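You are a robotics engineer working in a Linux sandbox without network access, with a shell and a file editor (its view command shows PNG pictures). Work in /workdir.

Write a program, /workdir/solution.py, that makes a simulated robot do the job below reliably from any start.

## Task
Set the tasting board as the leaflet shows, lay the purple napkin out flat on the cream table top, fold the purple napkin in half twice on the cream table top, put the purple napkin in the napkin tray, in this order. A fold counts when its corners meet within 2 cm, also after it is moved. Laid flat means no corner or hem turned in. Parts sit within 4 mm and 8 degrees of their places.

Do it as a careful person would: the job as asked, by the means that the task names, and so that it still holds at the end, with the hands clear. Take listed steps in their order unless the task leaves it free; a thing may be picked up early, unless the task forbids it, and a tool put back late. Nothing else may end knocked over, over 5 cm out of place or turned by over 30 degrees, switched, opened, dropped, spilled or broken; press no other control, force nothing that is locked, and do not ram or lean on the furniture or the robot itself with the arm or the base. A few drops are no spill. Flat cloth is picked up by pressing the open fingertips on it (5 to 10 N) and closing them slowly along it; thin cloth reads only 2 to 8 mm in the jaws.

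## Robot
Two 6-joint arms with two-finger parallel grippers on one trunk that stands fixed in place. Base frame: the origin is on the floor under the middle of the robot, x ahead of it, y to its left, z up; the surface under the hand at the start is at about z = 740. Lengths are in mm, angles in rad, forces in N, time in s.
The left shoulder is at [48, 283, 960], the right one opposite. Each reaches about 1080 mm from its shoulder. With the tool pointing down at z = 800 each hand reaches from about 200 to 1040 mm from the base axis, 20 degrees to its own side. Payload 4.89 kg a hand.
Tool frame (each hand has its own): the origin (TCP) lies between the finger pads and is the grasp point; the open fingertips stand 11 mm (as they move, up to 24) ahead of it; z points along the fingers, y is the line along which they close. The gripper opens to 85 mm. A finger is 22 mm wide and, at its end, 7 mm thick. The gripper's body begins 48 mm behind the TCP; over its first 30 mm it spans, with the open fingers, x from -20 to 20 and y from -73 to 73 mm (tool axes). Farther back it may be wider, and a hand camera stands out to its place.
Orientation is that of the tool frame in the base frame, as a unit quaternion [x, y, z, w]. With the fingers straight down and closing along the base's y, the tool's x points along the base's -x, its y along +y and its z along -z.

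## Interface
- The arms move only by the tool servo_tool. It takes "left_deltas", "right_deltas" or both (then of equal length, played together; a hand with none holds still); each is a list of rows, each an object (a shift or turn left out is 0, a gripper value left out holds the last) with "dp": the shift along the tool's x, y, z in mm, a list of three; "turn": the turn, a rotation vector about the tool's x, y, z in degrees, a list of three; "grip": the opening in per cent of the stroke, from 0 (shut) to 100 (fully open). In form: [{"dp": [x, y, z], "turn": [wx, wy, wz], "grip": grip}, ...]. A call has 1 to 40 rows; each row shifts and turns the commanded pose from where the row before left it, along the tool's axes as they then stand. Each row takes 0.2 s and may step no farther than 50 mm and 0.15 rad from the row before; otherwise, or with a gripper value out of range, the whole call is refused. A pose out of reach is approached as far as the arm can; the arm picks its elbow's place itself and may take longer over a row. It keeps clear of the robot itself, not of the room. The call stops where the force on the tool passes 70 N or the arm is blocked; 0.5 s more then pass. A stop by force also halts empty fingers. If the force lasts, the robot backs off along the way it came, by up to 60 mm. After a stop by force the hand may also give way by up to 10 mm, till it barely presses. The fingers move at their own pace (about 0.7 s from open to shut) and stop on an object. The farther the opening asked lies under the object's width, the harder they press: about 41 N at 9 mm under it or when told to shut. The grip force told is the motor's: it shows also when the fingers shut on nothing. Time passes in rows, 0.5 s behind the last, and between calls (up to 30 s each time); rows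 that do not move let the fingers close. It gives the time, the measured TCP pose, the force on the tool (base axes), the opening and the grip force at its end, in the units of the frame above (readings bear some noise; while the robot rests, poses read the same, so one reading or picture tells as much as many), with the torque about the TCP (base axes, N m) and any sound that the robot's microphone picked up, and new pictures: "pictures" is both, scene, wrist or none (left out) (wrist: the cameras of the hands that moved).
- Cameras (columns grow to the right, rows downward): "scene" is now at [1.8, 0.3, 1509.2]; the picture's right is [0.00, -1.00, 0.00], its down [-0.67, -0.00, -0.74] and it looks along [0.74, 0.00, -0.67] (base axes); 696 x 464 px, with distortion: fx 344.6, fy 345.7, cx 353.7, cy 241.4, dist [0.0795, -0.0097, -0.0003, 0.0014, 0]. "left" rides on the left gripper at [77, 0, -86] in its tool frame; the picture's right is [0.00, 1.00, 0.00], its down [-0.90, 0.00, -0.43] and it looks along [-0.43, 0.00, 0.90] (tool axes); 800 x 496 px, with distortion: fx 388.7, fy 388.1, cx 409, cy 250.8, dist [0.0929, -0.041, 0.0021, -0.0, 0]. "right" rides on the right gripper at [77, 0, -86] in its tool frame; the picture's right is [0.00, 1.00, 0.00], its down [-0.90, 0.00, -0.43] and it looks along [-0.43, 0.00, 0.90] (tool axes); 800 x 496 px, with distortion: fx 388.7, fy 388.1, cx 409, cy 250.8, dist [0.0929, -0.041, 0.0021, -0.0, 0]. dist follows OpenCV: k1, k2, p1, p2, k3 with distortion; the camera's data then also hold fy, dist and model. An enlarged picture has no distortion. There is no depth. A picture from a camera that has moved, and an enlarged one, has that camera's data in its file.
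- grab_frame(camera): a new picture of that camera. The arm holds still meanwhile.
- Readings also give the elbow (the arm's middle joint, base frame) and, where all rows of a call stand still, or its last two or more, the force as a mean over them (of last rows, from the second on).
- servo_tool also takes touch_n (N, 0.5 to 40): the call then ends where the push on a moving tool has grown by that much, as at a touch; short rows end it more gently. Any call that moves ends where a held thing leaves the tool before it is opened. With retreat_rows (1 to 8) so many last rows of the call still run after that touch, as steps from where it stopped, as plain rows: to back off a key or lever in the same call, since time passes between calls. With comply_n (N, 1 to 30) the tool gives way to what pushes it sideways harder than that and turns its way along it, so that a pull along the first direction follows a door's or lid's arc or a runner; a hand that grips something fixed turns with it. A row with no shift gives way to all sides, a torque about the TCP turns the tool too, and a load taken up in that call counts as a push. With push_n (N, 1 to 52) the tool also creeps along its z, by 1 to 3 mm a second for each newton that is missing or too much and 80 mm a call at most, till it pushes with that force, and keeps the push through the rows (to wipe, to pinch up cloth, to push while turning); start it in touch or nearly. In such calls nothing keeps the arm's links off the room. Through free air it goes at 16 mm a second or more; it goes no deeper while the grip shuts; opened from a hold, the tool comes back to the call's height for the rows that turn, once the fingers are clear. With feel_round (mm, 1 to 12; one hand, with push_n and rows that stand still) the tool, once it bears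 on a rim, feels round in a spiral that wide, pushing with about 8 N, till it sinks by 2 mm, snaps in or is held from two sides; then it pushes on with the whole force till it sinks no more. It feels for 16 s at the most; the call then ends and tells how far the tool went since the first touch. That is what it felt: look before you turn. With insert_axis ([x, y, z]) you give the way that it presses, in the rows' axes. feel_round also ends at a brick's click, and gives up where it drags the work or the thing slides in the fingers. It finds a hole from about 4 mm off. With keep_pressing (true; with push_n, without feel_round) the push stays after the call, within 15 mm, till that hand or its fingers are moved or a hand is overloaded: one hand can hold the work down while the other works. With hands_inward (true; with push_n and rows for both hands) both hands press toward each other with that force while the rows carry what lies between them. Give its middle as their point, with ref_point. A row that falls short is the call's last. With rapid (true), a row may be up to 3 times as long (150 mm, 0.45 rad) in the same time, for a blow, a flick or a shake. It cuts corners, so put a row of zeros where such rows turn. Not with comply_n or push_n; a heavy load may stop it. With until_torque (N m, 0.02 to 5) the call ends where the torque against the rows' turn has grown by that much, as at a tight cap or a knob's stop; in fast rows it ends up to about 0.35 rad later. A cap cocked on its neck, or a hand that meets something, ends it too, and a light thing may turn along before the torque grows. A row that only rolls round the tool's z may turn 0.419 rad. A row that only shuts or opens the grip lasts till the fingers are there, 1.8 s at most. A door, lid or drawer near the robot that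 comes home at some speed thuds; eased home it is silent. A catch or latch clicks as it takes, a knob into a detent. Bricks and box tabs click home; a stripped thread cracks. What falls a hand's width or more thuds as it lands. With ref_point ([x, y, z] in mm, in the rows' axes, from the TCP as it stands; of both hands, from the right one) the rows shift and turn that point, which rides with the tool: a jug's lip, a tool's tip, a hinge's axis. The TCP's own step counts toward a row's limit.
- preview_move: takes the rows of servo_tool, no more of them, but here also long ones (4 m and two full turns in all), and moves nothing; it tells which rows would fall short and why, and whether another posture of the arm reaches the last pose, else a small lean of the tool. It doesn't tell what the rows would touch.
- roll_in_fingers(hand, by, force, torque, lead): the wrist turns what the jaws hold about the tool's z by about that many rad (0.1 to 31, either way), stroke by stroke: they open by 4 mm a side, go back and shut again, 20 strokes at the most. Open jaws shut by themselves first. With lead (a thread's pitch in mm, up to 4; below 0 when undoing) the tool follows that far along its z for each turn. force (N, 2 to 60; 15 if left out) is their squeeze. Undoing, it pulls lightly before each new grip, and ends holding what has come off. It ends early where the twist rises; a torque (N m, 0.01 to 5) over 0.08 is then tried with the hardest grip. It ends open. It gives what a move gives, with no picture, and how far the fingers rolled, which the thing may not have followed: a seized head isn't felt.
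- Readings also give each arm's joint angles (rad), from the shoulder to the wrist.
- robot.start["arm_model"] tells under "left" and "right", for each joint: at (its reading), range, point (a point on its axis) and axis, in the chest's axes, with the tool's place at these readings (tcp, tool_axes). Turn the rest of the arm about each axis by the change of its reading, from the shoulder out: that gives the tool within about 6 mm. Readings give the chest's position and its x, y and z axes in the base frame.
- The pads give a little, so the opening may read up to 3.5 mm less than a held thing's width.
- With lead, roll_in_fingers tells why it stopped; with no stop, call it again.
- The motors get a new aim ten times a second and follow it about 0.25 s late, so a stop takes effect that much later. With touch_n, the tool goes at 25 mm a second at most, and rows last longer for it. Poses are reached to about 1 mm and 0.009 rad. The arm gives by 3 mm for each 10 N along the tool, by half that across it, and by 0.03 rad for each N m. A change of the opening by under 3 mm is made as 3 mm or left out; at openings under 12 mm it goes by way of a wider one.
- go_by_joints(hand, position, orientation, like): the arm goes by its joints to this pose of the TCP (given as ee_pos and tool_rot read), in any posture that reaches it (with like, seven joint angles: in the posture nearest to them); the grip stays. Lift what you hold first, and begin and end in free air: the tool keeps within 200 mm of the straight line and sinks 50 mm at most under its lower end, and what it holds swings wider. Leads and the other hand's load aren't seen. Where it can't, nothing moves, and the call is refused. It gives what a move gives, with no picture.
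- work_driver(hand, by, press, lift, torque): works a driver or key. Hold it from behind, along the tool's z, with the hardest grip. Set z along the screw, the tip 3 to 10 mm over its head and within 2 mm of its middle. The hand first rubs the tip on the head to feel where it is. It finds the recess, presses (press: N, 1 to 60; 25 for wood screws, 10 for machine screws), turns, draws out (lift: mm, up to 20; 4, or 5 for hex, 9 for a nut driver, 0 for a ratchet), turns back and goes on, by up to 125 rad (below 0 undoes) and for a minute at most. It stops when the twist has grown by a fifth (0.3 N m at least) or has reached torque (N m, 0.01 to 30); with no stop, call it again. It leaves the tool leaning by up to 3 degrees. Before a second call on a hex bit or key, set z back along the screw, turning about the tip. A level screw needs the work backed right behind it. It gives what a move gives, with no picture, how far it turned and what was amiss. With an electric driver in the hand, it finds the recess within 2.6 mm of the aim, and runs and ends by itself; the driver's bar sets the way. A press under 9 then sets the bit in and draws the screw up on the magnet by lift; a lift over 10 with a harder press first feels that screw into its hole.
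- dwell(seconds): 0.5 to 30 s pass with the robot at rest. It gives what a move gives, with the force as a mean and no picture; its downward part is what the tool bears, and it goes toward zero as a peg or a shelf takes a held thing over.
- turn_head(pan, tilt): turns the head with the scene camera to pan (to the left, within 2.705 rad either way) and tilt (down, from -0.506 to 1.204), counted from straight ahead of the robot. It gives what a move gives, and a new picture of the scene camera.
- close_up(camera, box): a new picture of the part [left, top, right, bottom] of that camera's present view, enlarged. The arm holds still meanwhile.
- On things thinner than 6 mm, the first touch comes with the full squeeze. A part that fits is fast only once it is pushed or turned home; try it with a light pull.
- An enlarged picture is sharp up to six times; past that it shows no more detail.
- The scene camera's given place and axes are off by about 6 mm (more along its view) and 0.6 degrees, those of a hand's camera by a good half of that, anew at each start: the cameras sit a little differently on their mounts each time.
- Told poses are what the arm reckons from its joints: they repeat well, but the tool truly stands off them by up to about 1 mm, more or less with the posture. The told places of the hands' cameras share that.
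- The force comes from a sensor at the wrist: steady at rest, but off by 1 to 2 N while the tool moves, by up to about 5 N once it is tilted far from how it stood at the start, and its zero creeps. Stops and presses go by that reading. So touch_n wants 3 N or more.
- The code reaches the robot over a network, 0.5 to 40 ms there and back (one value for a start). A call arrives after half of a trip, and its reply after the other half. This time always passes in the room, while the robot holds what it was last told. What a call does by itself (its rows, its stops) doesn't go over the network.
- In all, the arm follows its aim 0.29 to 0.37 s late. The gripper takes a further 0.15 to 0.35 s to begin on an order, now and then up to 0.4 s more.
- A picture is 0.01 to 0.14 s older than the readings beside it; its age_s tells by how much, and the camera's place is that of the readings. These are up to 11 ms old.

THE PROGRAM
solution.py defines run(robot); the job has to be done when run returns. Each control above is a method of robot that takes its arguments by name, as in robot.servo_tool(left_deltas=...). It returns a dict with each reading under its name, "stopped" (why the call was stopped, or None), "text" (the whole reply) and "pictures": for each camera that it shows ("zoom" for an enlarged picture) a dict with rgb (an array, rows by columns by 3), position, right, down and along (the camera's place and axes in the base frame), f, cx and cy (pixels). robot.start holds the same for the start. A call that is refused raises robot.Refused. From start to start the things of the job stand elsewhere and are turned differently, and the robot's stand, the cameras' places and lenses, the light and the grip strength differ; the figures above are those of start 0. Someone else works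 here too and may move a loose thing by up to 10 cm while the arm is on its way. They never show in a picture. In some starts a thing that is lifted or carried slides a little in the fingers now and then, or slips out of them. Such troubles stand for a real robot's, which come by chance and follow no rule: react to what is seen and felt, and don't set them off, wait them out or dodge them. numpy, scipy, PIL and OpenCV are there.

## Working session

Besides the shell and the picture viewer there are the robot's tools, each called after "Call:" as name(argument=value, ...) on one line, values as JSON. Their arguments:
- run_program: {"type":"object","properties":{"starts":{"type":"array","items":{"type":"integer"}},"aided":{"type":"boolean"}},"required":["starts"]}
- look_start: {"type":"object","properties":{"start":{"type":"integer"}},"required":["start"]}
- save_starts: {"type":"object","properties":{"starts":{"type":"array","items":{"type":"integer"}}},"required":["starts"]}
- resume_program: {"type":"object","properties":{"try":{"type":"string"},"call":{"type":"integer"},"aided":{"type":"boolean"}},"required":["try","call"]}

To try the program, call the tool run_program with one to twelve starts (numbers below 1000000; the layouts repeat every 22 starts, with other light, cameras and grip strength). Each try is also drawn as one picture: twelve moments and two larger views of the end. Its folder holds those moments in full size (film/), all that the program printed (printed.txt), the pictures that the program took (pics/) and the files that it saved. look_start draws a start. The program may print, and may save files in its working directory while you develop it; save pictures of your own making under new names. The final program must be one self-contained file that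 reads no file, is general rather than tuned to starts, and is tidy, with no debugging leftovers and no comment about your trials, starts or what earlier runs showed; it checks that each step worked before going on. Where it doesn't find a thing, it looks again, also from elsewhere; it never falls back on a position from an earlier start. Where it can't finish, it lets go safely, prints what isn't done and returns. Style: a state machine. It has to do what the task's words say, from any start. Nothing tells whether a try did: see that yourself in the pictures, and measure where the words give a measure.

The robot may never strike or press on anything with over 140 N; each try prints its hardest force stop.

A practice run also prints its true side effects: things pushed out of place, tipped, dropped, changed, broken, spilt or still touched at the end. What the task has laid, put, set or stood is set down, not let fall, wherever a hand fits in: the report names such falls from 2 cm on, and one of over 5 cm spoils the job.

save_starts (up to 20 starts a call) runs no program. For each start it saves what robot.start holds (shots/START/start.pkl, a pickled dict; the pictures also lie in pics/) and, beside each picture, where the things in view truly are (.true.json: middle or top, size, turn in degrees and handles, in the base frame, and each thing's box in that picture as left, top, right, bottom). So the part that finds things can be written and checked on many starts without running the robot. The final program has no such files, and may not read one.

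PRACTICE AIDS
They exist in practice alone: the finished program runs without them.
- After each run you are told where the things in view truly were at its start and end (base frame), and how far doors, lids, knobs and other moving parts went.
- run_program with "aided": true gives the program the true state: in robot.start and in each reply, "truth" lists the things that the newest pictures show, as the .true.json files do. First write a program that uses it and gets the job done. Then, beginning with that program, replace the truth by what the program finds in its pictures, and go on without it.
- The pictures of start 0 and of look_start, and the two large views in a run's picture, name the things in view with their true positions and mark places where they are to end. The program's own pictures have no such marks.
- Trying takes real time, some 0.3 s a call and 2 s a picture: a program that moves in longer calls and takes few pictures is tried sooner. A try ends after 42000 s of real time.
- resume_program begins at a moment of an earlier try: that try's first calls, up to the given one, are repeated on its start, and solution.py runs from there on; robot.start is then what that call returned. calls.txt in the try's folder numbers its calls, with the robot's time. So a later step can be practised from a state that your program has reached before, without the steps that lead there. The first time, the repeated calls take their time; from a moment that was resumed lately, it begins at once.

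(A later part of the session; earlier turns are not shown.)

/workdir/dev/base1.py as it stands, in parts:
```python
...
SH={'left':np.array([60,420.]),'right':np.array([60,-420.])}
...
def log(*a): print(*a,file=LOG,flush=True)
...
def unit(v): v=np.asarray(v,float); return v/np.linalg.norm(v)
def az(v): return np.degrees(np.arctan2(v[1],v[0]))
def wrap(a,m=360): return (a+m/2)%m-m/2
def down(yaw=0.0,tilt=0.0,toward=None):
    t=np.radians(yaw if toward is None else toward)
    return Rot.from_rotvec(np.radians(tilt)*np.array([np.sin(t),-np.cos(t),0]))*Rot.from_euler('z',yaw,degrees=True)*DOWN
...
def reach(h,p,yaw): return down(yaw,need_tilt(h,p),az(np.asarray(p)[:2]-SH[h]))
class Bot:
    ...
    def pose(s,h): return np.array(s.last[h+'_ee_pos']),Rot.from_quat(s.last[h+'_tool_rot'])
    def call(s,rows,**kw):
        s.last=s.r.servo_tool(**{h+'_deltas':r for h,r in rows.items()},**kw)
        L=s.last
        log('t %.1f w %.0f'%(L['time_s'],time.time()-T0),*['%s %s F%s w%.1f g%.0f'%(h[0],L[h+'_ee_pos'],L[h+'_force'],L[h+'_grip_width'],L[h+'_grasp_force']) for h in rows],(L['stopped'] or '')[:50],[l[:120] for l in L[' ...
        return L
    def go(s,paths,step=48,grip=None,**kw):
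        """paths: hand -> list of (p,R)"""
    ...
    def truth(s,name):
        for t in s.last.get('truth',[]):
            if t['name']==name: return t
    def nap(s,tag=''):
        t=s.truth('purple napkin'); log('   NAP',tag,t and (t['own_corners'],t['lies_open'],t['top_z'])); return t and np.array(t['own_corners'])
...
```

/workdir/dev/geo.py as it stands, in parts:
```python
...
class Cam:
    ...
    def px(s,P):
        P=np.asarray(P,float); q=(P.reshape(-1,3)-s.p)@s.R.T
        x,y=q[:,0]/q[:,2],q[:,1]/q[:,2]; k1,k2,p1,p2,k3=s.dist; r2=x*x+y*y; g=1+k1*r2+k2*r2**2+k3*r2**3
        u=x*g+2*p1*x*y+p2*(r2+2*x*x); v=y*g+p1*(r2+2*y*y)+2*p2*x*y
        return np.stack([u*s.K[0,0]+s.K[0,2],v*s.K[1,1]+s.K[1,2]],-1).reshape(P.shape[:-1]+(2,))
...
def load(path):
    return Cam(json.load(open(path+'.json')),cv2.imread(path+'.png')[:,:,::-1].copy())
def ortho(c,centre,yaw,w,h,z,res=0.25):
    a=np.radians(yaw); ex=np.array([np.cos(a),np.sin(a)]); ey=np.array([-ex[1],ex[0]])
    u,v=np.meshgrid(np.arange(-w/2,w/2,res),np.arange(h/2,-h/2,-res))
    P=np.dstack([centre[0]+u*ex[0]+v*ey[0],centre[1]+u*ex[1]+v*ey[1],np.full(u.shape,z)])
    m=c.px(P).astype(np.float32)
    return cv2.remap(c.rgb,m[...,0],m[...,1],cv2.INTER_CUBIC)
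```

Call:
run_program(starts=[17,39,61,83,105,127,149,171], aided=true)

```text
start 17: the program ran to its end; ended at 128 s after 50 calls; force stops 0; side effects: none; picture: runs/012_start17/film.png
truly, at the start (base frame, mm): tasting board middle [1011.0, -95.0, 751.0], turned 77.0 degrees; tasting cup middle [771.0, -143.0, 759.0], turned 41.0 degrees; name sign middle [864.0, -375.0, 778.0], turned -96.0 degrees; tasting cup middle [661.0, -147.0, 759.0], turned -89.0 degrees; name sign middle [858.0, -434.0, 778.0], turned -96.0 degrees; tasting cup middle [695.0, -418.0, 759.0], turned -67.0 degrees; name sign middle [876.0, -255.0, 778.0], turned -96.0 degrees; tasting cup middle [656.0, -278.0, 759.0], turned 145.0 degrees; name sign middle [870.0, -315.0, 778.0], turned -96.0 degrees; purple napkin middle [732.0, 56.0, 756.0], its own corners [[836.0, 76.0, 741.0], [828.0, -16.0, 741.0], [683.0, -28.0, 742.0], [718.0, 160.0, 741.0]], 35% lying open; cream table top top [860.0, 0.0, 740.0], turned -90.0 degrees; napkin tray top [768.0, 345.0, 745.0], turned -82.0 degrees; sign holder middle [867.0, -345.0, 748.0], turned -96.0 degrees; napkin tray middle [768.0, 345.0, 750.0], turned -82.0 degrees
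truly, at the end (base frame, mm): tasting board middle [1011.0, -95.0, 751.0], turned 77.0 degrees; tasting cup middle [771.0, -143.0, 759.0], turned 41.0 degrees; name sign middle [864.0, -375.0, 778.0], turned -96.0 degrees; tasting cup middle [661.0, -147.0, 759.0], turned -89.0 degrees; name sign middle [858.0, -434.0, 778.0], turned -96.0 degrees; tasting cup middle [695.0, -418.0, 759.0], turned -67.0 degrees; name sign middle [876.0, -255.0, 778.0], turned -96.0 degrees; tasting cup middle [656.0, -278.0, 759.0], turned 145.0 degrees; name sign middle [870.0, -315.0, 778.0], turned -96.0 degrees; purple napkin middle [717.0, 108.0, 752.0], its own corners [[804.0, 159.0, 741.0], [778.0, 150.0, 741.0], [718.0, 60.0, 741.0], [700.0, 222.0, 746.0]], 29% lying open; cream table top top [860.0, 0.0, 740.0], turned -90.0 degrees; napkin tray top [768.0, 345.0, 745.0], turned -82.0 degrees; napkin tray middle [768.0, 345.0, 750.0], turned -82.0 degrees; sign holder middle [867.0, -345.0, 748.0], turned -96.0 degrees
{'diag': 45, 'end': 'vert', 'wipe': 70, 'clear': 30, 'step': 45, 'lean': 30, 'op': 40, 'push': 12}
flat 0.91 [288, 280, 269, 250]
fold1 w [2.4, 1.5] [ 5. 14. -2.] [ 5. 13.  2.]
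fold2 w [2.0] [[54, 11], [28, 2], [-32, -88], [-50, 74]]

start 39: the program ran to its end; ended at 86 s after 36 calls; force stops 1, the hardest at 79 N; side effects: none; picture: runs/012_start39/film.png
truly, at the start (base frame, mm): tasting board middle [1011.0, -95.0, 751.0], turned 77.0 degrees; tasting cup middle [771.0, -144.0, 759.0], turned 41.0 degrees; name sign middle [864.0, -375.0, 778.0], turned -96.0 degrees; tasting cup middle [661.0, -147.0, 759.0], turned -89.0 degrees; name sign middle [857.0, -435.0, 778.0], turned -96.0 degrees; tasting cup middle [694.0, -418.0, 759.0], turned -67.0 degrees; name sign middle [876.0, -256.0, 778.0], turned -96.0 degrees; tasting cup middle [656.0, -278.0, 759.0], turned 145.0 degrees; name sign middle [870.0, -315.0, 778.0], turned -96.0 degrees; purple napkin middle [732.0, 55.0, 756.0], its own corners [[836.0, 75.0, 741.0], [828.0, -16.0, 741.0], [683.0, -28.0, 742.0], [718.0, 160.0, 741.0]], 35% lying open; cream table top top [860.0, 0.0, 740.0], turned -90.0 degrees; napkin tray top [768.0, 344.0, 745.0], turned -82.0 degrees; sign holder middle [867.0, -345.0, 748.0], turned -96.0 degrees
truly, at the end (base frame, mm): tasting board middle [1011.0, -95.0, 751.0], turned 77.0 degrees; tasting cup middle [771.0, -144.0, 759.0], turned 41.0 degrees; name sign middle [864.0, -375.0, 778.0], turned -96.0 degrees; tasting cup middle [661.0, -147.0, 759.0], turned -89.0 degrees; name sign middle [857.0, -435.0, 778.0], turned -96.0 degrees; tasting cup middle [694.0, -418.0, 759.0], turned -67.0 degrees; name sign middle [876.0, -256.0, 778.0], turned -96.0 degrees; tasting cup middle [656.0, -278.0, 759.0], turned 145.0 degrees; name sign middle [870.0, -315.0, 778.0], turned -96.0 degrees;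 purple napkin middle [715.0, 77.0, 744.0], its own corners [[843.0, 135.0, 742.0], [866.0, -37.0, 741.0], [598.0, -67.0, 753.0], [594.0, 188.0, 741.0]], 73% lying open; cream table top top [860.0, 0.0, 740.0], turned -90.0 degrees; napkin tray top [768.0, 344.0, 745.0], turned -82.0 degrees; napkin tray middle [768.0, 344.0, 750.0], turned -82.0 degrees; sign holder middle [867.0, -345.0, 748.0], turned -96.0 degrees
{'diag': 45, 'end': 'back', 'wipe': 70, 'clear': 30, 'step': 15, 'lean': 30, 'op': 40, 'push': 25}
flat 0.73 [174, 270, 255, 255]

start 61: the program ran to its end; ended at 152 s after 68 calls; force stops 0; side effects: none; picture: runs/012_start61/film.png
truly, at the start (base frame, mm): tasting board middle [1011.0, -95.0, 751.0], turned 77.0 degrees; tasting cup middle [771.0, -144.0, 759.0], turned 41.0 degrees; name sign middle [864.0, -375.0, 778.0], turned -96.0 degrees; tasting cup middle [661.0, -147.0, 759.0], turned -89.0 degrees; name sign middle [857.0, -435.0, 778.0], turned -96.0 degrees; tasting cup middle [694.0, -418.0, 759.0], turned -67.0 degrees; name sign middle [876.0, -256.0, 778.0], turned -96.0 degrees; tasting cup middle [656.0, -278.0, 759.0], turned 145.0 degrees; name sign middle [870.0, -315.0, 778.0], turned -96.0 degrees; purple napkin middle [732.0, 55.0, 756.0], its own corners [[836.0, 75.0, 741.0], [828.0, -16.0, 741.0], [683.0, -28.0, 742.0], [718.0, 160.0, 741.0]], 35% lying open; cream table top top [860.0, 0.0, 740.0], turned -90.0 degrees; napkin tray top [768.0, 344.0, 745.0], turned -82.0 degrees; sign holder middle [867.0, -345.0, 748.0], turned -96.0 degrees
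truly, at the end (base frame, mm): tasting board middle [1011.0, -95.0, 751.0], turned 77.0 degrees; tasting cup middle [771.0, -144.0, 759.0], turned 41.0 degrees; name sign middle [864.0, -375.0, 778.0], turned -96.0 degrees; tasting cup middle [661.0, -147.0, 759.0], turned -89.0 degrees; name sign middle [857.0, -435.0, 778.0], turned -96.0 degrees; tasting cup middle [694.0, -418.0, 759.0], turned -67.0 degrees; name sign middle [876.0, -256.0, 778.0], turned -96.0 degrees; tasting cup middle [656.0, -278.0, 759.0], turned 145.0 degrees; name sign middle [870.0, -315.0, 778.0], turned -96.0 degrees; purple napkin middle [715.0, 111.0, 749.0], its own corners [[799.0, 171.0, 745.0], [795.0, 135.0, 741.0], [664.0, 93.0, 741.0], [711.0, 205.0, 758.0]], 31% lying open; cream table top top [860.0, 0.0, 740.0], turned -90.0 degrees; napkin tray top [768.0, 344.0, 745.0], turned -82.0 degrees; napkin tray middle [768.0, 344.0, 750.0], turned -82.0 degrees; sign holder middle [867.0, -345.0, 748.0], turned -96.0 degrees
{'diag': 45, 'end': 'vert', 'wipe': 70, 'clear': 30, 'step': 45, 'lean': 30, 'op': 60, 'push': 12}
flat 0.93 [290, 281, 255, 260]
fold1 w [1.9, 1.6] [28. 24. -7.] [4. 9. 2.]
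fold2 w [1.6] [[57, 20], [53, -16], [-78, -58], [-31, 54]]

start 83: the program ran to its end; ended at 138 s after 56 calls; force stops 0; side effects: none; picture: runs/012_start83/film.png
truly, at the start (base frame, mm): tasting board middle [1011.0, -95.0, 751.0], turned 77.0 degrees; tasting cup middle [771.0, -144.0, 759.0], turned 41.0 degrees; name sign middle [864.0, -375.0, 778.0], turned -96.0 degrees; tasting cup middle [661.0, -147.0, 759.0], turned -89.0 degrees; name sign middle [857.0, -435.0, 778.0], turned -96.0 degrees; tasting cup middle [694.0, -418.0, 759.0], turned -67.0 degrees; name sign middle [876.0, -256.0, 778.0], turned -96.0 degrees; tasting cup middle [656.0, -278.0, 759.0], turned 145.0 degrees; name sign middle [870.0, -315.0, 778.0], turned -96.0 degrees; purple napkin middle [732.0, 55.0, 756.0], its own corners [[836.0, 75.0, 741.0], [828.0, -16.0, 741.0], [683.0, -28.0, 742.0], [718.0, 160.0, 741.0]], 35% lying open; cream table top top [860.0, 0.0, 740.0], turned -90.0 degrees; napkin tray top [768.0, 344.0, 745.0], turned -82.0 degrees; sign holder middle [867.0, -345.0, 748.0], turned -96.0 degrees; napkin tray middle [768.0, 344.0, 750.0], turned -82.0 degrees
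truly, at the end (base frame, mm): tasting board middle [1011.0, -95.0, 751.0], turned 77.0 degrees; tasting cup middle [771.0, -144.0, 759.0], turned 41.0 degrees; name sign middle [864.0, -375.0, 778.0], turned -96.0 degrees; tasting cup middle [661.0, -147.0, 759.0], turned -89.0 degrees; name sign middle [857.0, -435.0, 778.0], turned -96.0 degrees; tasting cup middle [694.0, -418.0, 759.0], turned -67.0 degrees; name sign middle [876.0, -256.0, 778.0], turned -96.0 degrees; tasting cup middle [656.0, -278.0, 759.0], turned 145.0 degrees; name sign middle [870.0, -315.0, 778.0], turned -96.0 degrees; purple napkin middle [714.0, 104.0, 752.0], its own corners [[810.0, 156.0, 741.0], [774.0, 107.0, 743.0], [669.0, 29.0, 741.0], [726.0, 187.0, 741.0]], 27% lying open; cream table top top [860.0, 0.0, 740.0], turned -90.0 degrees; napkin tray top [768.0, 344.0, 745.0], turned -82.0 degrees; napkin tray middle [768.0, 344.0, 750.0], turned -82.0 degrees; sign holder middle [867.0, -345.0, 748.0], turned -96.0 degrees
{'diag': 5, 'end': 'back', 'wipe': 15, 'clear': 30, 'step': 15, 'lean': 30, 'op': 40, 'push': 25}
flat 0.86 [287, 270, 267, 271]
fold1 w [1.9, 1.9] [10. 10.  0.] [10. 14.  0.]
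fold2 w [1.6] [[65, 36], [29, -13], [-76, -91], [-19, 67]]

start 105: the program ran to its end; ended at 47 s after 18 calls; force stops 0; side effects: none; picture: runs/012_start105/film.png
truly, at the start (base frame, mm): tasting board middle [1011.0, -95.0, 751.0], turned 77.0 degrees; tasting cup middle [771.0, -143.0, 759.0], turned 41.0 degrees; name sign middle [864.0, -375.0, 778.0], turned -96.0 degrees; tasting cup middle [661.0, -147.0, 759.0], turned -89.0 degrees; name sign middle [858.0, -434.0, 778.0], turned -96.0 degrees; tasting cup middle [695.0, -418.0, 759.0], turned -67.0 degrees; name sign middle [876.0, -255.0, 778.0], turned -96.0 degrees; tasting cup middle [656.0, -278.0, 759.0], turned 145.0 degrees; name sign middle [870.0, -315.0, 778.0], turned -96.0 degrees; purple napkin middle [732.0, 56.0, 756.0], its own corners [[836.0, 76.0, 741.0], [828.0, -16.0, 741.0], [683.0, -28.0, 742.0], [718.0, 160.0, 741.0]], 35% lying open; cream table top top [860.0, 0.0, 740.0], turned -90.0 degrees; napkin tray top [768.0, 345.0, 745.0], turned -82.0 degrees; napkin tray middle [768.0, 345.0, 750.0], turned -82.0 degrees
truly, at the end (base frame, mm): tasting board middle [1011.0, -95.0, 751.0], turned 77.0 degrees; tasting cup middle [771.0, -143.0, 759.0], turned 41.0 degrees; name sign middle [864.0, -375.0, 778.0], turned -96.0 degrees; tasting cup middle [661.0, -147.0, 759.0], turned -89.0 degrees; name sign middle [858.0, -434.0, 778.0], turned -96.0 degrees; tasting cup middle [695.0, -418.0, 759.0], turned -67.0 degrees; name sign middle [876.0, -255.0, 778.0], turned -96.0 degrees; tasting cup middle [656.0, -278.0, 759.0], turned 145.0 degrees; name sign middle [870.0, -315.0, 778.0], turned -96.0 degrees; purple napkin middle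 [776.0, 175.0, 751.0], its own corners [[843.0, 249.0, 741.0], [761.0, 143.0, 741.0], [888.0, 235.0, 741.0], [606.0, 218.0, 744.0]], 33% lying open; cream table top top [860.0, 0.0, 740.0], turned -90.0 degrees; napkin tray top [768.0, 345.0, 745.0], turned -82.0 degrees; napkin tray middle [768.0, 345.0, 750.0], turned -82.0 degrees; sign holder middle [867.0, -345.0, 748.0], turned -96.0 degrees
{'diag': 45, 'end': 'vert', 'wipe': 70, 'clear': 30, 'step': 45, 'lean': 30, 'op': 60, 'push': 12}
flat 0.33 [134, 157, 283, 239]

start 127: the program ran to its end; ended at 150 s after 56 calls; force stops 0; side effects: none; picture: runs/012_start127/film.png
truly, at the start (base frame, mm): tasting board middle [1011.0, -95.0, 751.0], turned 77.0 degrees; tasting cup middle [771.0, -144.0, 759.0], turned 41.0 degrees; name sign middle [864.0, -375.0, 778.0], turned -96.0 degrees; tasting cup middle [661.0, -147.0, 759.0], turned -89.0 degrees; name sign middle [857.0, -435.0, 778.0], turned -96.0 degrees; tasting cup middle [694.0, -418.0, 759.0], turned -67.0 degrees; name sign middle [876.0, -256.0, 778.0], turned -96.0 degrees; tasting cup middle [656.0, -278.0, 759.0], turned 145.0 degrees; name sign middle [870.0, -315.0, 778.0], turned -96.0 degrees; purple napkin middle [732.0, 55.0, 756.0], its own corners [[836.0, 75.0, 741.0], [828.0, -16.0, 741.0], [683.0, -28.0, 742.0], [718.0, 160.0, 741.0]], 35% lying open; cream table top top [860.0, 0.0, 740.0], turned -90.0 degrees; napkin tray top [768.0, 344.0, 745.0], turned -82.0 degrees; napkin tray middle [768.0, 344.0, 750.0], turned -82.0 degrees
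truly, at the end (base frame, mm): tasting board middle [1011.0, -95.0, 751.0], turned 77.0 degrees; tasting cup middle [771.0, -144.0, 759.0], turned 41.0 degrees; name sign middle [864.0, -375.0, 778.0], turned -96.0 degrees; tasting cup middle [661.0, -147.0, 759.0], turned -89.0 degrees; name sign middle [857.0, -435.0, 778.0], turned -96.0 degrees; tasting cup middle [694.0, -418.0, 759.0], turned -67.0 degrees; name sign middle [876.0, -256.0, 778.0], turned -96.0 degrees; tasting cup middle [656.0, -278.0, 759.0], turned 145.0 degrees; name sign middle [870.0, -315.0, 778.0], turned -96.0 degrees; purple napkin middle [710.0, 86.0, 752.0], its own corners [[780.0, 160.0, 741.0], [769.0, 92.0, 741.0], [747.0, 74.0, 741.0], [748.0, 133.0, 741.0]], 25% lying open; cream table top top [860.0, 0.0, 740.0], turned -90.0 degrees; napkin tray top [768.0, 344.0, 745.0], turned -82.0 degrees; napkin tray middle [768.0, 344.0, 750.0], turned -82.0 degrees; sign holder middle [867.0, -345.0, 748.0], turned -96.0 degrees
{'diag': 45, 'end': 'back', 'wipe': 15, 'clear': 30, 'step': 15, 'lean': 0, 'op': 60, 'push': 12}
flat 0.85 [287, 266, 255, 261]
fold1 w [2.1, 2.1] [16.  9.  0.] [ 5. 13.  3.]
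fold2 w [2.1] [[19, 45], [8, -23], [-14, -41], [-13, 18]]

start 149: the program ran to its end; ended at 74 s after 30 calls; force stops 0; side effects: none; picture: runs/012_start149/film.png
truly, at the start (base frame, mm): tasting board middle [1011.0, -95.0, 751.0], turned 77.0 degrees; tasting cup middle [771.0, -143.0, 759.0], turned 41.0 degrees; name sign middle [864.0, -375.0, 778.0], turned -96.0 degrees; tasting cup middle [661.0, -147.0, 759.0], turned -89.0 degrees; name sign middle [858.0, -434.0, 778.0], turned -96.0 degrees; tasting cup middle [695.0, -418.0, 759.0], turned -67.0 degrees; name sign middle [876.0, -255.0, 778.0], turned -96.0 degrees; tasting cup middle [656.0, -278.0, 759.0], turned 145.0 degrees; name sign middle [870.0, -315.0, 778.0], turned -96.0 degrees; purple napkin middle [732.0, 56.0, 756.0], its own corners [[836.0, 76.0, 741.0], [828.0, -16.0, 741.0], [683.0, -28.0, 742.0], [718.0, 160.0, 741.0]], 35% lying open; cream table top top [860.0, 0.0, 740.0], turned -90.0 degrees; napkin tray top [768.0, 345.0, 745.0], turned -82.0 degrees; sign holder middle [867.0, -345.0, 748.0], turned -96.0 degrees; napkin tray middle [768.0, 345.0, 750.0], turned -82.0 degrees
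truly, at the end (base frame, mm): tasting board middle [1011.0, -95.0, 751.0], turned 77.0 degrees; tasting cup middle [771.0, -143.0, 759.0], turned 41.0 degrees; name sign middle [864.0, -375.0, 778.0], turned -96.0 degrees; tasting cup middle [661.0, -147.0, 759.0], turned -89.0 degrees; name sign middle [858.0, -434.0, 778.0], turned -96.0 degrees; tasting cup middle [695.0, -418.0, 759.0], turned -67.0 degrees; name sign middle [876.0, -255.0, 778.0], turned -96.0 degrees; tasting cup middle [656.0, -278.0, 759.0], turned 145.0 degrees; name sign middle [870.0, -315.0, 778.0], turned -96.0 degrees; purple napkin middle [719.0, 74.0, 744.0], its own corners [[847.0, 123.0, 742.0], [863.0, -48.0, 741.0], [597.0, -65.0, 752.0], [601.0, 187.0, 742.0]], 72% lying open; cream table top top [860.0, 0.0, 740.0], turned -90.0 degrees; napkin tray top [768.0, 345.0, 745.0], turned -82.0 degrees; napkin tray middle [768.0, 345.0, 750.0], turned -82.0 degrees; sign holder middle [867.0, -345.0, 748.0], turned -96.0 degrees
{'diag': 45, 'end': 'back', 'wipe': 70, 'clear': 30, 'step': 15, 'lean': 0, 'op': 60, 'push': 25}
flat 0.72 [172, 267, 252, 254]

start 171: the program ran to its end; ended at 126 s after 50 calls; force stops 0; side effects: none; picture: runs/012_start171/film.png
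truly, at the start (base frame, mm): tasting board middle [1011.0, -95.0, 751.0], turned 77.0 degrees; tasting cup middle [771.0, -143.0, 759.0], turned 41.0 degrees; name sign middle [864.0, -375.0, 778.0], turned -96.0 degrees; tasting cup middle [661.0, -147.0, 759.0], turned -89.0 degrees; name sign middle [858.0, -434.0, 778.0], turned -96.0 degrees; tasting cup middle [695.0, -418.0, 759.0], turned -67.0 degrees; name sign middle [876.0, -255.0, 778.0], turned -96.0 degrees; tasting cup middle [656.0, -278.0, 759.0], turned 145.0 degrees; name sign middle [870.0, -315.0, 778.0], turned -96.0 degrees; purple napkin middle [732.0, 56.0, 756.0], its own corners [[836.0, 76.0, 741.0], [828.0, -16.0, 741.0], [683.0, -28.0, 742.0], [718.0, 160.0, 741.0]], 35% lying open; cream table top top [860.0, 0.0, 740.0], turned -90.0 degrees; napkin tray top [768.0, 345.0, 745.0], turned -82.0 degrees; napkin tray middle [768.0, 345.0, 750.0], turned -82.0 degrees; sign holder middle [867.0, -345.0, 748.0], turned -96.0 degrees
truly, at the end (base frame, mm): tasting board middle [1011.0, -95.0, 751.0], turned 77.0 degrees; tasting cup middle [771.0, -143.0, 759.0], turned 41.0 degrees; name sign middle [864.0, -375.0, 778.0], turned -96.0 degrees; tasting cup middle [661.0, -147.0, 759.0], turned -89.0 degrees; name sign middle [858.0, -434.0, 778.0], turned -96.0 degrees; tasting cup middle [695.0, -418.0, 759.0], turned -67.0 degrees; name sign middle [876.0, -255.0, 778.0], turned -96.0 degrees; tasting cup middle [656.0, -278.0, 759.0], turned 145.0 degrees; name sign middle [870.0, -315.0, 778.0], turned -96.0 degrees; purple napkin middle [710.0, 89.0, 750.0], its own corners [[791.0, 165.0, 741.0], [759.0, 136.0, 741.0], [742.0, 162.0, 746.0], [723.0, 153.0, 741.0]],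 28% lying open; cream table top top [860.0, 0.0, 740.0], turned -90.0 degrees; napkin tray top [768.0, 345.0, 745.0], turned -82.0 degrees; napkin tray middle [768.0, 345.0, 750.0], turned -82.0 degrees; sign holder middle [867.0, -345.0, 748.0], turned -96.0 degrees
{'diag': 5, 'end': 'vert', 'wipe': 15, 'clear': 30, 'step': 15, 'lean': 0, 'op': 60, 'push': 12}
flat 0.94 [288, 278, 276, 274]
fold1 w [2.0, 2.0] [13.  6.  0.] [ 4. 10.  3.]
fold2 w [2.5] [[37, 11], [5, -18], [-12, 8], [-31, -1]]
```

```bash
cd /workdir; grep -h -B1 -A1 "force\|stop\|block" runs/012_start39/log.txt | cut -c1-230 | head -6; for s in 17 39 61 83 105 127 149 171; do echo -n "$s: "; grep -h "FIRST" runs/012_start$s/log.txt | tr '\n' ';' | sed 's/FIRST //g'; echo; done; for s in 17 83 171; do echo == $s; grep "NAP [slrf]" runs/012_start$s/log.txt | sed 's/\.0//g; s/, /,/g; s/   NAP //'; done
python3 - <<'E'
import sys; sys.path.insert(0,'dev')
from geo import *; import glob
rows=[]
for s in(17,83,171,127):
    fs=[f[:-4] for f in sorted(glob.glob(f'runs/012_start{s}/pics/0*_left.png'))[1:] if load(f[:-4]).p[2]>1060 and abs(load(f[:-4]).R[0,1])>.99 and load(f[:-4]).p[0]<640]
    r=[ortho(load(f),(750,70),-90,340,340,741,340/300)[:300,:300,::-1] for f in fs[:3]]
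    sc=sorted(glob.glob(f'runs/012_start{s}/pics/0*_scene.png'))
    for f in(sc[1],sc[-2],sc[-1]):
        c=load(f[:-4]); u,v=c.px([800,70,900 if f==sc[1] else 830]).astype(int); k=90 if f==sc[1] else 65; r.append(cv2.resize(c.rgb[v-k:v+k,u-k:u+k,::-1],(300,300),interpolation=cv2.INTER_CUBIC))
    rows.append(np.hstack([r[3],r[0],r[4],r[1],r[5],r[2]]))
cv2.imwrite('pics/a.png',np.vstack(rows))
E
```

```text
t 10.7 w 51 r [688.0, -12.8, 765.2] F[-0.8, 0.5, 12.1] w5.6 g3  
t 11.7 w 59 r [687.6, -12.9, 782.1] F[-0.2, 0.1, 0.2] w0.0 g22 stopped in row 4 (right hand): the held thing left 
   NAP pinched ([[836.0, 75.0, 741.0], [828.0, -16.0, 741.0], [695.0, -30.0, 742.0], [718.0, 160.0, 741.0]], 0.35, 801.0)
--
FIRST right 0 False 25
t 12.8 w 64 r [688.1, -12.7, 765.1] F[-0.1, 0.1, 0.3] w0.0 g23 stopped in row 1 (right hand): the force on the to 
17: right 0 False 29;right 1 False 23;right 2 True 18;left 0 False 32;left 1 True 16;
39: right 0 False 25;right 1 False 21;right 2 True 12;left 0 False 31;left 1 False 17;left 2 True 18;
61: right 0 False 31;right 1 False 30;right 2 False 19;right 3 False 25;right 4 True 16;left 0 False 30;left 1 False 16;left 2 True 17;
83: right 0 False 24;right 1 False 28;right 2 True 19;left 0 False 30;left 1 False 17;left 2 True 17;
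105: right 0 True 21;left 0 False 31;left 1 True 13;
127: right 0 False 23;right 1 False 21;right 2 True 12;left 0 False 31;left 1 False 25;left 2 True 15;
149: right 0 False 30;right 1 False 22;right 2 True 11;left 0 False 31;left 1 True 17;
171: right 0 False 28;right 1 False 22;right 2 True 17;left 0 False 31;left 1 True 17;
== 17
stretched ([[922,224,843],[847,-43,823],[847,-80,1072],[869,203,1037]],0.15,1075)
laid ([[870,237,741],[880,-51,741],[612,-76,757],[637,197,741]],0.86,757)
released ([[870,237,741],[880,-51,741],[601,-76,748],[624,192,741]],0.91,758)
flat ([[870,237,741],[880,-51,741],[601,-76,748],[624,192,741]],0.91,758)
fold1 hung ([[875,204,761],[890,-75,771],[860,-94,769],[865,189,770]],0.14,907)
fold1 held ([[792,208,743],[787,-84,743],[782,-96,741],[787,194,745]],0.49,763)
fold1 ([[792,208,743],[789,-82,743],[784,-95,741],[787,194,745]],0.5,760)
fold2 hung ([[787,233,756],[772,202,760],[708,107,741],[726,231,745]],0.17,909)
fold2 held ([[803,159,741],[778,150,741],[718,60,740],[700,222,746]],0.28,778)
fold2 ([[804,159,741],[778,150,741],[718,60,741],[700,222,746]],0.29,777)
== 83
stretched ([[871,232,843],[870,-49,821],[842,-64,1073],[859,205,1036]],0.18,1078)
laid ([[853,232,741],[862,-55,741],[605,-61,754],[604,208,743]],0.82,764)
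released ([[853,232,741],[862,-55,741],[592,-66,747],[584,201,741]],0.86,767)
flat ([[853,232,741],[862,-55,741],[592,-66,747],[584,201,741]],0.86,767)
fold1 hung ([[816,210,759],[803,-75,766],[794,-87,768],[803,202,767]],0.1,909)
fold1 held ([[792,213,741],[788,-78,741],[778,-92,741],[782,204,741]],0.49,763)
fold1 ([[792,213,741],[788,-78,741],[778,-92,741],[782,203,741]],0.49,755)
fold2 hung ([[800,185,765],[777,144,763],[684,49,741],[720,199,742]],0.19,909)
fold2 held ([[808,154,741],[774,106,743],[670,28,741],[726,187,741]],0.27,801)
fold2 ([[810,156,741],[774,107,743],[669,29,741],[726,187,741]],0.27,797)
== 171
stretched ([[883,227,839],[869,-53,826],[849,-64,1078],[853,207,1055]],0.14,1079)
laid ([[871,234,741],[884,-54,741],[614,-61,758],[613,207,742]],0.89,758)
released ([[872,234,741],[884,-54,741],[607,-71,754],[600,205,741]],0.94,754)
flat ([[872,234,741],[884,-54,741],[607,-71,754],[600,205,741]],0.94,754)
fold1 hung ([[813,209,758],[804,-75,764],[784,-84,767],[805,200,766]],09,907)
fold1 held ([[792,210,741],[788,-79,745],[784,-89,741],[779,204,741]],0.49,767)
fold1 ([[792,210,741],[788,-79,744],[784,-89,741],[779,204,741]],0.51,755)
fold2 hung ([[788,166,751],[761,125,754],[750,142,741],[740,164,741]],0.1,906)
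fold2 held ([[792,162,741],[760,134,740],[742,161,745],[723,153,741]],0.26,788)
fold2 ([[791,165,741],[759,136,741],[742,162,746],[723,153,741]],0.28,775)
```

View /workdir/pics/a.png

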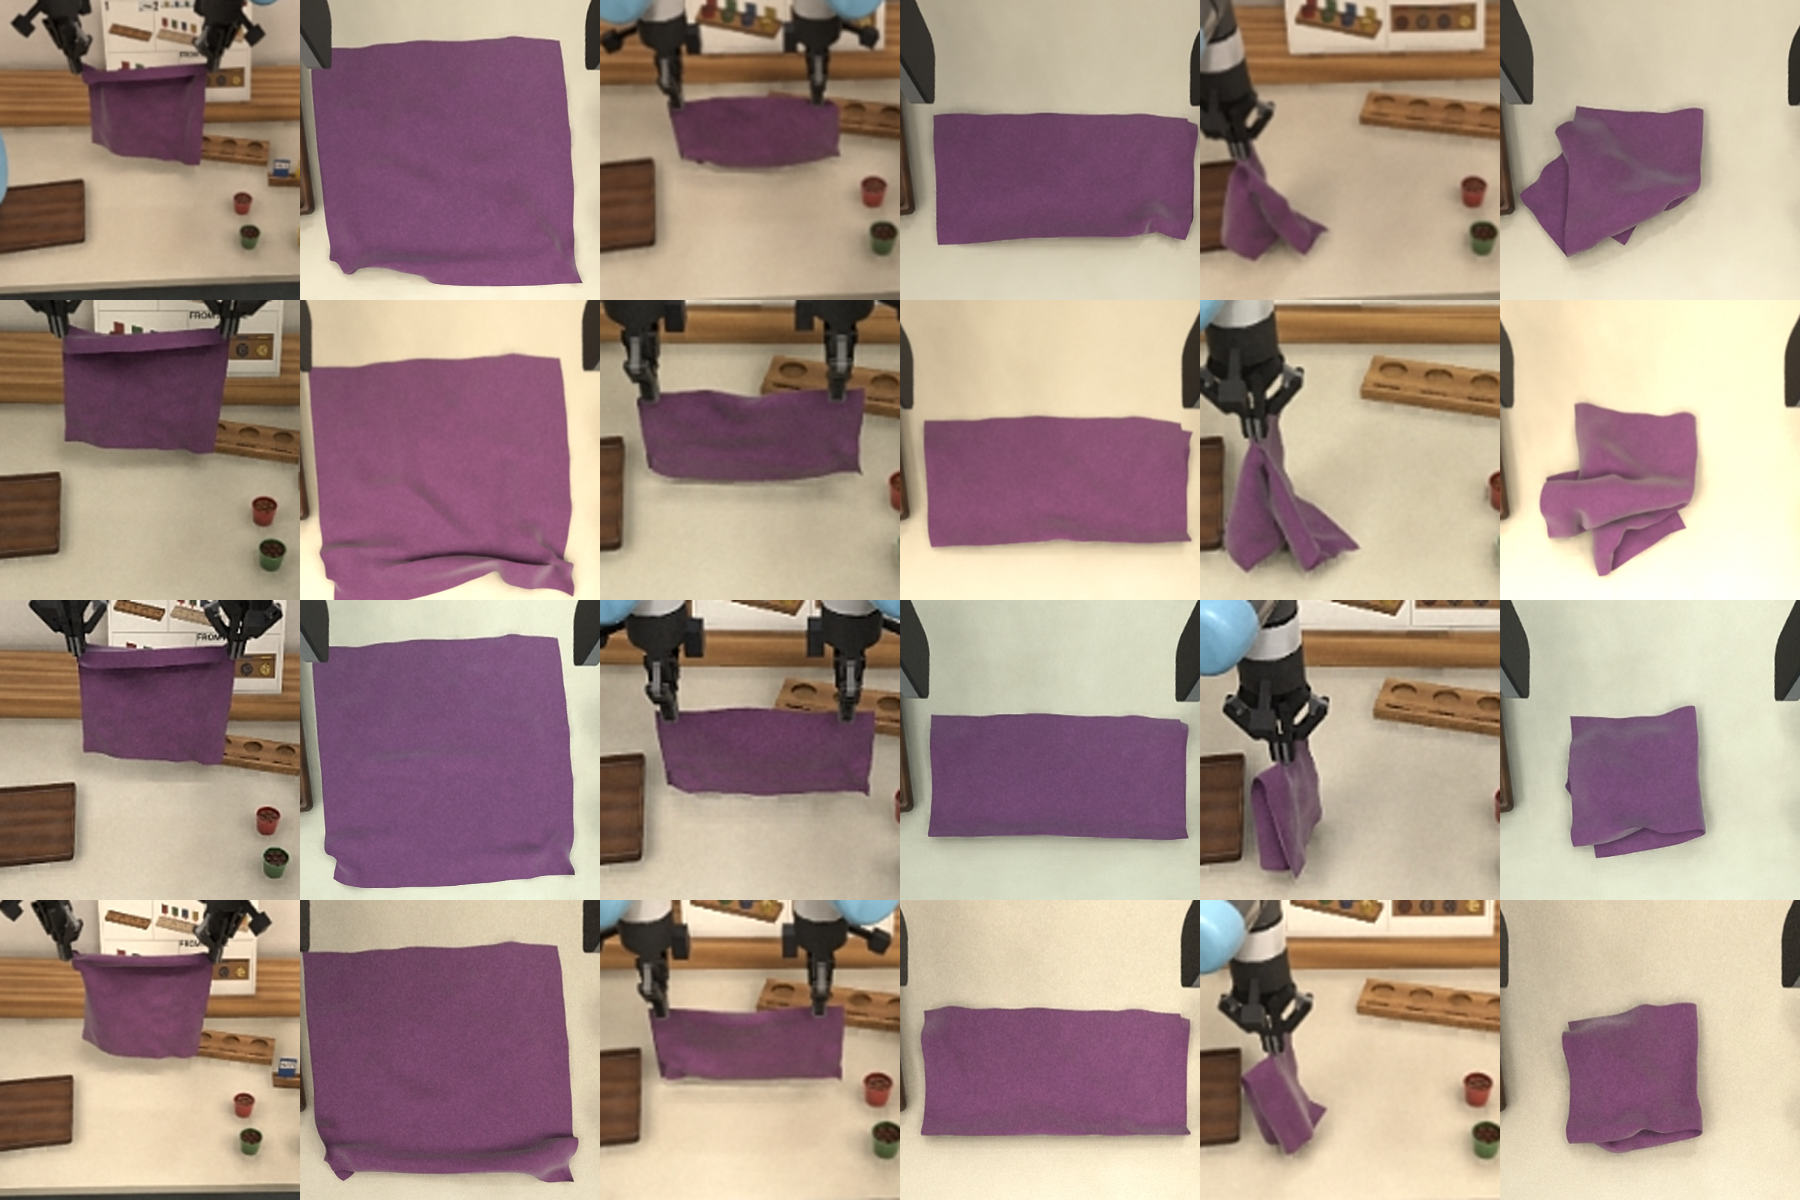

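```bash
cd /workdir; head -1 runs/012_start61/log.txt; tail -2 runs/012_start61/log.txt | cut -c1-60; grep -B4 "NAP slid" runs/011_start39/log.txt runs/011_start171/log.txt -h | cut -c1-150
cat > dev/cl6.py <<'E'
PARK={'left':([560,380,1000],down(0)),'right':([560,-380,1000],down(0))}
SG={'left':1,'right':-1}
X=np.array([1.,0]); Y=np.array([0,1.])
def look(b,xy,tag):
    b.go({h:[PARK[h]] for h in SH},grip=85)
    b.go({'left':[([xy[0]-50,xy[1],1020],down(0))]},grip=85,pictures='wrist')
    return b.nap(tag)
def cyaw(d,pref): return pref+wrap(az(d)+90-pref,180)
def tipat(xy,z,R): return (np.array([xy[0],xy[1],z])-24*R.apply([0,0,1]),R)
def P(h,xy,z,yaw): return tipat(xy,z,reach(h,[xy[0],xy[1],z+24],yaw))
def rot2(v,a): a=np.radians(a); return np.array([v[0]*np.cos(a)-v[1]*np.sin(a),v[0]*np.sin(a)+v[1]*np.cos(a)])
def tip(b,h): p,R=b.pose(h); return p+24*R.apply([0,0,1])
def pinch(b,spots,push=12,lift=25):
    """spots: hand -> dict(c centre, n closing direction, pref yaw, op, tl, k shift share)"""
    paths={}; rows={}; yaws={}
    for h,s in spots.items():
        yaws[h]=cyaw(s['n'],s['pref']); R=down(yaws[h],s['tl'],az(s['n'])); op=s['op']
        paths[h]=[tipat(s['c'],815,R),tipat(s['c'],751,R)]
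        seq=[op,op*.7,max(op*.4,13),0]
        rows[h]=[{'grip':op/.85}]*2+[{'dp':(R.inv().apply([*(s['n']*(s.get('k',0)*(w0-w1)+.01)),0])*[1,1,0]).tolist(),'grip':w1/.85} for w0,w1 in zip(seq,seq[1:])]+[{'dp':[0.02*(-1)**i,0,0]} for i in range(4)]
    b.call({h:[{'grip':s['op']/.85}] for h,s in spots.items()})
    b.go(paths)
    b.call(rows,push_n=push)
    for h in spots:
        p,R=b.pose(h); b.cmd[h]=(p+b.cmd[h][1].apply([0,0,.3*push]),b.cmd[h][1])
    b.go({h:[tipat(tip(b,h),745,b.cmd[h][1]),tipat(tip(b,h),741+lift,b.cmd[h][1])] for h in spots},step=10,pictures='wrist'); b.nap('pinched')
    return yaws,{h:b.last[h+'_grip_width'] for h in spots}
def put_back(b,hs):
    b.go({h:[tipat(tip(b,h),748,b.cmd[h][1])] for h in hs}); b.call({h:[{'grip':45/.85}] for h in hs}); b.go({h:[(b.cmd[h][0]+[0,0,70],None)] for h in hs})
def lay(b,my,V):
    yaw2={}
    for h,i in(('right',2),('left',3)):
        for k in range(4):
            C=b.nap(); d=unit(np.array(b.truth('purple napkin')['centre'][:2])-C[i,:2]); a=V['a']
            yaw,w=pinch(b,{h:dict(c=C[i,:2]+d*(a-8)/2,n=d,pref=-150*SG[h] if 0 else (-20 if h=='left' else -30),op=a+8,tl=1.2)},push=16); e=np.linalg.norm(b.nap()[i]-tip(b,h)); log('FIRST',h,k,w[h],round(e))
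            if w[h]>1.2 and e<30: yaw2[h]=yaw[h]+wrap(-SG[h]*V['diag']-az(d)); break
            put_back(b,[h])
        else: return False
    log('yaw2',yaw2)
    xy={h:b.cmd[h][0][:2] for h in SH}; w=np.linalg.norm(xy['left']-xy['right'])/2
    b.go({h:[(b.cmd[h][0]+[0,0,70],None),P(h,[780,my+SG[h]*115],1065,yaw2[h]),P(h,[860,my+SG[h]*115],1065,yaw2[h])] for h in SH},step=45)
    b.go({h:[P(h,[860,my+SG[h]*140],1065,yaw2[h])] for h in SH},step=3,touch_n=3,pictures='scene'); b.nap('stretched')
    w=(b.pose('left')[0][1]-b.pose('right')[0][1])/2-4
    b.go({h:[P(h,[x,my+SG[h]*w],z,yaw2[h]) for x,z in [(925,1060),(920,1025),(675,790),(650,780),(652,744),(652-V['pull'],743)]] for h in SH},step=22,pictures='wrist'); b.nap('laid')
    if V['press']:
        b.call({h:[{}]*2+[{'dp':[0.02*(-1)**i,0,0],'grip':g/.85} for i,g in enumerate((15,25,35,45,45))] for h in SH},push_n=6)
        for h in SH: b.cmd[h]=(b.pose(h)[0]-[0,0,2],b.cmd[h][1])
    else: b.call({h:[{'grip':45/.85}] for h in SH})
    b.go({h:[(b.cmd[h][0]+[0,0,80],None)] for h in SH}); b.nap('released')
    return True
def drape(b,yaw,n,ends,d,tag,L,z0=740,wipe=25):
    """n: the present direction that is to become d"""
    up={}; paths={}; turn=wrap(az(d)-az(n),180); hz=z0+L+30+(z0>740)*20; y2={h:yaw[h]+turn for h in yaw}
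    for h in yaw:
        s=ends[h]-d*(L+wipe)
        up[h]=[tipat(tip(b,h),hz,down(yaw[h])),P(h,s,hz,y2[h])]
        paths[h]=[P(h,s,z0+L+3,y2[h]),P(h,s+d*(wipe*.8+5),z0+L-10,y2[h]),P(h,ends[h]-d*45,z0+50,y2[h]),tipat(ends[h],z0+12,down(y2[h],20,az(-d)))]
    b.go(up,step=25); b.r.dwell(seconds=1); b.call({h:[{}] for h in yaw},pictures='scene'); b.nap(tag+' hung')
    b.go(paths,step=20,pictures='wrist'); b.nap(tag+' held')
    b.call({h:[{'grip':26/.85}] for h in yaw})
    b.go({h:[(b.cmd[h][0]+[*(d*10),14],None),(b.cmd[h][0]+[*(d*14),70],None)] for h in yaw},step=12)
def errs(C,pairs): return [round(float(np.linalg.norm(C[i,:2]-C[j,:2]))) for i,j in pairs]
def I(a): return np.round(a).astype(int).tolist()
def run(robot):
    b=Bot(robot)
    rng=np.random.default_rng(int(robot.start['pictures']['scene']['rgb'].sum()))
    ch=lambda *x:x[rng.integers(len(x))]
    V=dict(a=ch(30,40),diag=ch(15,45),pull=ch(22,35),press=ch(0,1),tl2=ch(1.5,3),a2=ch(32,42),k2=ch(0,.5)); log('VAR',V); print(V)
    my=70
    if not lay(b,my,V): return
    C=look(b,[760,my],'flat'); op=b.truth('purple napkin')['lies_open']; e=errs(C,((0,1),(1,2),(2,3),(3,0))); print('flat',op,e,end=' ')
    if min(e)<240: return
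    for k in range(2):
        C=b.nap()[:,:2]; u=unit(C[0]-C[1]); n=np.array([-u[1],u[0]]); m=(C[0]+C[1])/2
        yaw,w=pinch(b,{'left':dict(c=m+n*25,n=u,pref=180,op=40,tl=0),'right':dict(c=m+n*250,n=u,pref=0,op=40,tl=0)} if 0 else {'left':dict(c=C[0]+n*145-u*26,n=n,pref=-90,op=40,tl=0),'right':dict(c=C[1]+n*145+u*26,n=n,pref=90,op=40,tl=0)})
        if min(w.values())>1.2: break
        put_back(b,list(SH))
    g=np.linalg.norm(tip(b,'left')-tip(b,'right'))/2; mid=np.array([750,my+80.])
    b.go({h:[tipat(tip(b,h),900,down(yaw[h]))]+[tipat(mid+SG[h]*g*rot2(u,t),900,down(yaw[h]+t)) for t in np.linspace(0,wrap(0-az(u)),5)] for h in SH},step=35)
    t=wrap(0-az(u)); yaw={h:yaw[h]+t for h in SH}
    drape(b,yaw,Y,{h:np.array([750+SG[h]*g,my-70.]) for h in SH},-Y,'fold1',125)
    C=look(b,[740,my],'fold1'); e=errs(C,((0,3),(1,2))); print('f1',I(C[0]-C[3]),I(C[1]-C[2]))
    if max(e)>50: return
    for k in range(3):
        C=b.nap()[:,:2]; n=unit(C[1]+C[2]-C[0]-C[3]); u=np.array([-n[1],n[0]]); m=C.mean(0); a=V['a2']
        out=max(((C[0]+C[1])/2-m)@-u,((C[2]+C[3])/2-m)@-u); e=m-u*out
        yaw,w=pinch(b,{'left':dict(c=e+u*(a-7)/2,n=u,pref=0,op=a+7,tl=V['tl2'],k=V['k2']*0),'right':dict(c=m+u*(143-14),n=n,pref=90,op=44,tl=0)},push=20); print('w2',w,end=' ')
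        if min(w.values())>1.2: break
        put_back(b,list(SH))
    g=np.linalg.norm(tip(b,'left')-tip(b,'right'))/2
    drape(b,yaw,n,{h:np.array([670,my+SG[h]*g]) for h in SH},-X,'fold2',128)
    C=look(b,[720,my],'fold2'); print('f2',I((C-C.mean(0))[:,:2]))
    if np.ptp(C[:,:2],axis=0).max()>60: return
    tr=b.truth('napkin tray'); t=np.radians(tr['yaw']+90); d=-np.array([np.cos(t),np.sin(t)]); tc=np.array(tr.get('top',tr.get('centre'))[:2])
    m=C[:,:2].mean(0); e=np.array([m[0]-143,m[1]-72]); a=42
    yaw,w=pinch(b,{'left':dict(c=e+X*(a-14)/2,n=X,pref=-90,op=a+14,tl=3)},push=20); print('w4',w,end=' ')
    drape(b,yaw,-X,{'left':tc+d*55},d,'stow',125,745,10)
    C=look(b,tc,'stow'); print('st',I((C-C.mean(0))[:,:2]))
    log('end',time.strftime('%H:%M:%S'))
E
python3 - <<'E'
s=open('/workdir/dev/cl6.py').read()
s=s.replace("pref=-150*SG[h] if 0 else (-20 if h=='left' else -30)","pref=az(d)+SG[h]*-90+0.")
s=s.replace("{'left':dict(c=m+n*25,n=u,pref=180,op=40,tl=0),'right':dict(c=m+n*250,n=u,pref=0,op=40,tl=0)} if 0 else ","")
open('/workdir/dev/cl6.py','w').write(s)
E
cat dev/base1.py dev/cl6.py > solution.py; python3 -c "import ast;ast.parse(open('solution.py').read())"
```

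```text
begin 04:47:13
t 151.5 w 1214 l [649.3, 69.5, 998.9] F[0.2, -0.7, 0.0] w85.
   NAP fold2 ([[799.0, 171.0, 745.0], [795.0, 135.0, 741.0],
   NAP  ([[785.0, 209.0, 741.0], [788.0, -80.0, 741.0], [550.0, -88.0, 674.0], [568.0, 194.0, 671.0]], 0.76, 746.0)
t 41.9 w 440 l [766.0, 164.0, 772.2] F[-0.1, 0.4, 0.2] w0.0 g22 r [767.5, -37.2, 773.0] F[-0.1, 0.4, 0.2] w0.0 g24  
t 44.7 w 457 l [868.0, 151.4, 764.3] F[-2.1, 0.9, 3.9] w0.0 g22 r [868.0, -52.3, 763.8] F[-2.6, 0.3, 3.6] w0.0 g24  
t 45.7 w 462 l [869.0, 150.2, 822.9] F[-0.1, 0.2, -0.6] w0.0 g22 r [868.2, -51.7, 821.7] F[0.2, 0.3, -0.4] w0.0 g24  
   NAP slid ([[785.0, 209.0, 741.0], [788.0, -80.0, 741.0], [551.0, -88.0, 674.0], [568.0, 194.0, 671.0]], 0.76, 746.0)
--
   NAP  ([[797.0, 208.0, 741.0], [792.0, -81.0, 741.0], [553.0, -87.0, 682.0], [562.0, 199.0, 686.0]], 0.8, 745.0)
t 53.5 w 586 l [775.8, 162.6, 773.5] F[-0.4, 0.5, -0.6] w0.0 g14 r [773.3, -36.3, 773.1] F[-0.5, -0.2, 0.7] w0.0 g19  
t 56.4 w 608 l [867.7, 149.4, 763.8] F[-2.2, 0.8, 3.8] w0.0 g13 r [868.8, -51.7, 765.4] F[-1.6, 0.5, 5.3] w0.0 g19  
t 57.5 w 617 l [867.6, 149.1, 822.3] F[0.1, 0.1, -0.4] w0.0 g13 r [867.8, -50.9, 822.8] F[-0.2, -0.3, 0.2] w0.0 g19  
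   NAP slid ([[828.0, 199.0, 741.0], [864.0, -91.0, 741.0], [578.0, -133.0, 745.0], [556.0, 154.0, 723.0]], 0.98, 747.0)
```

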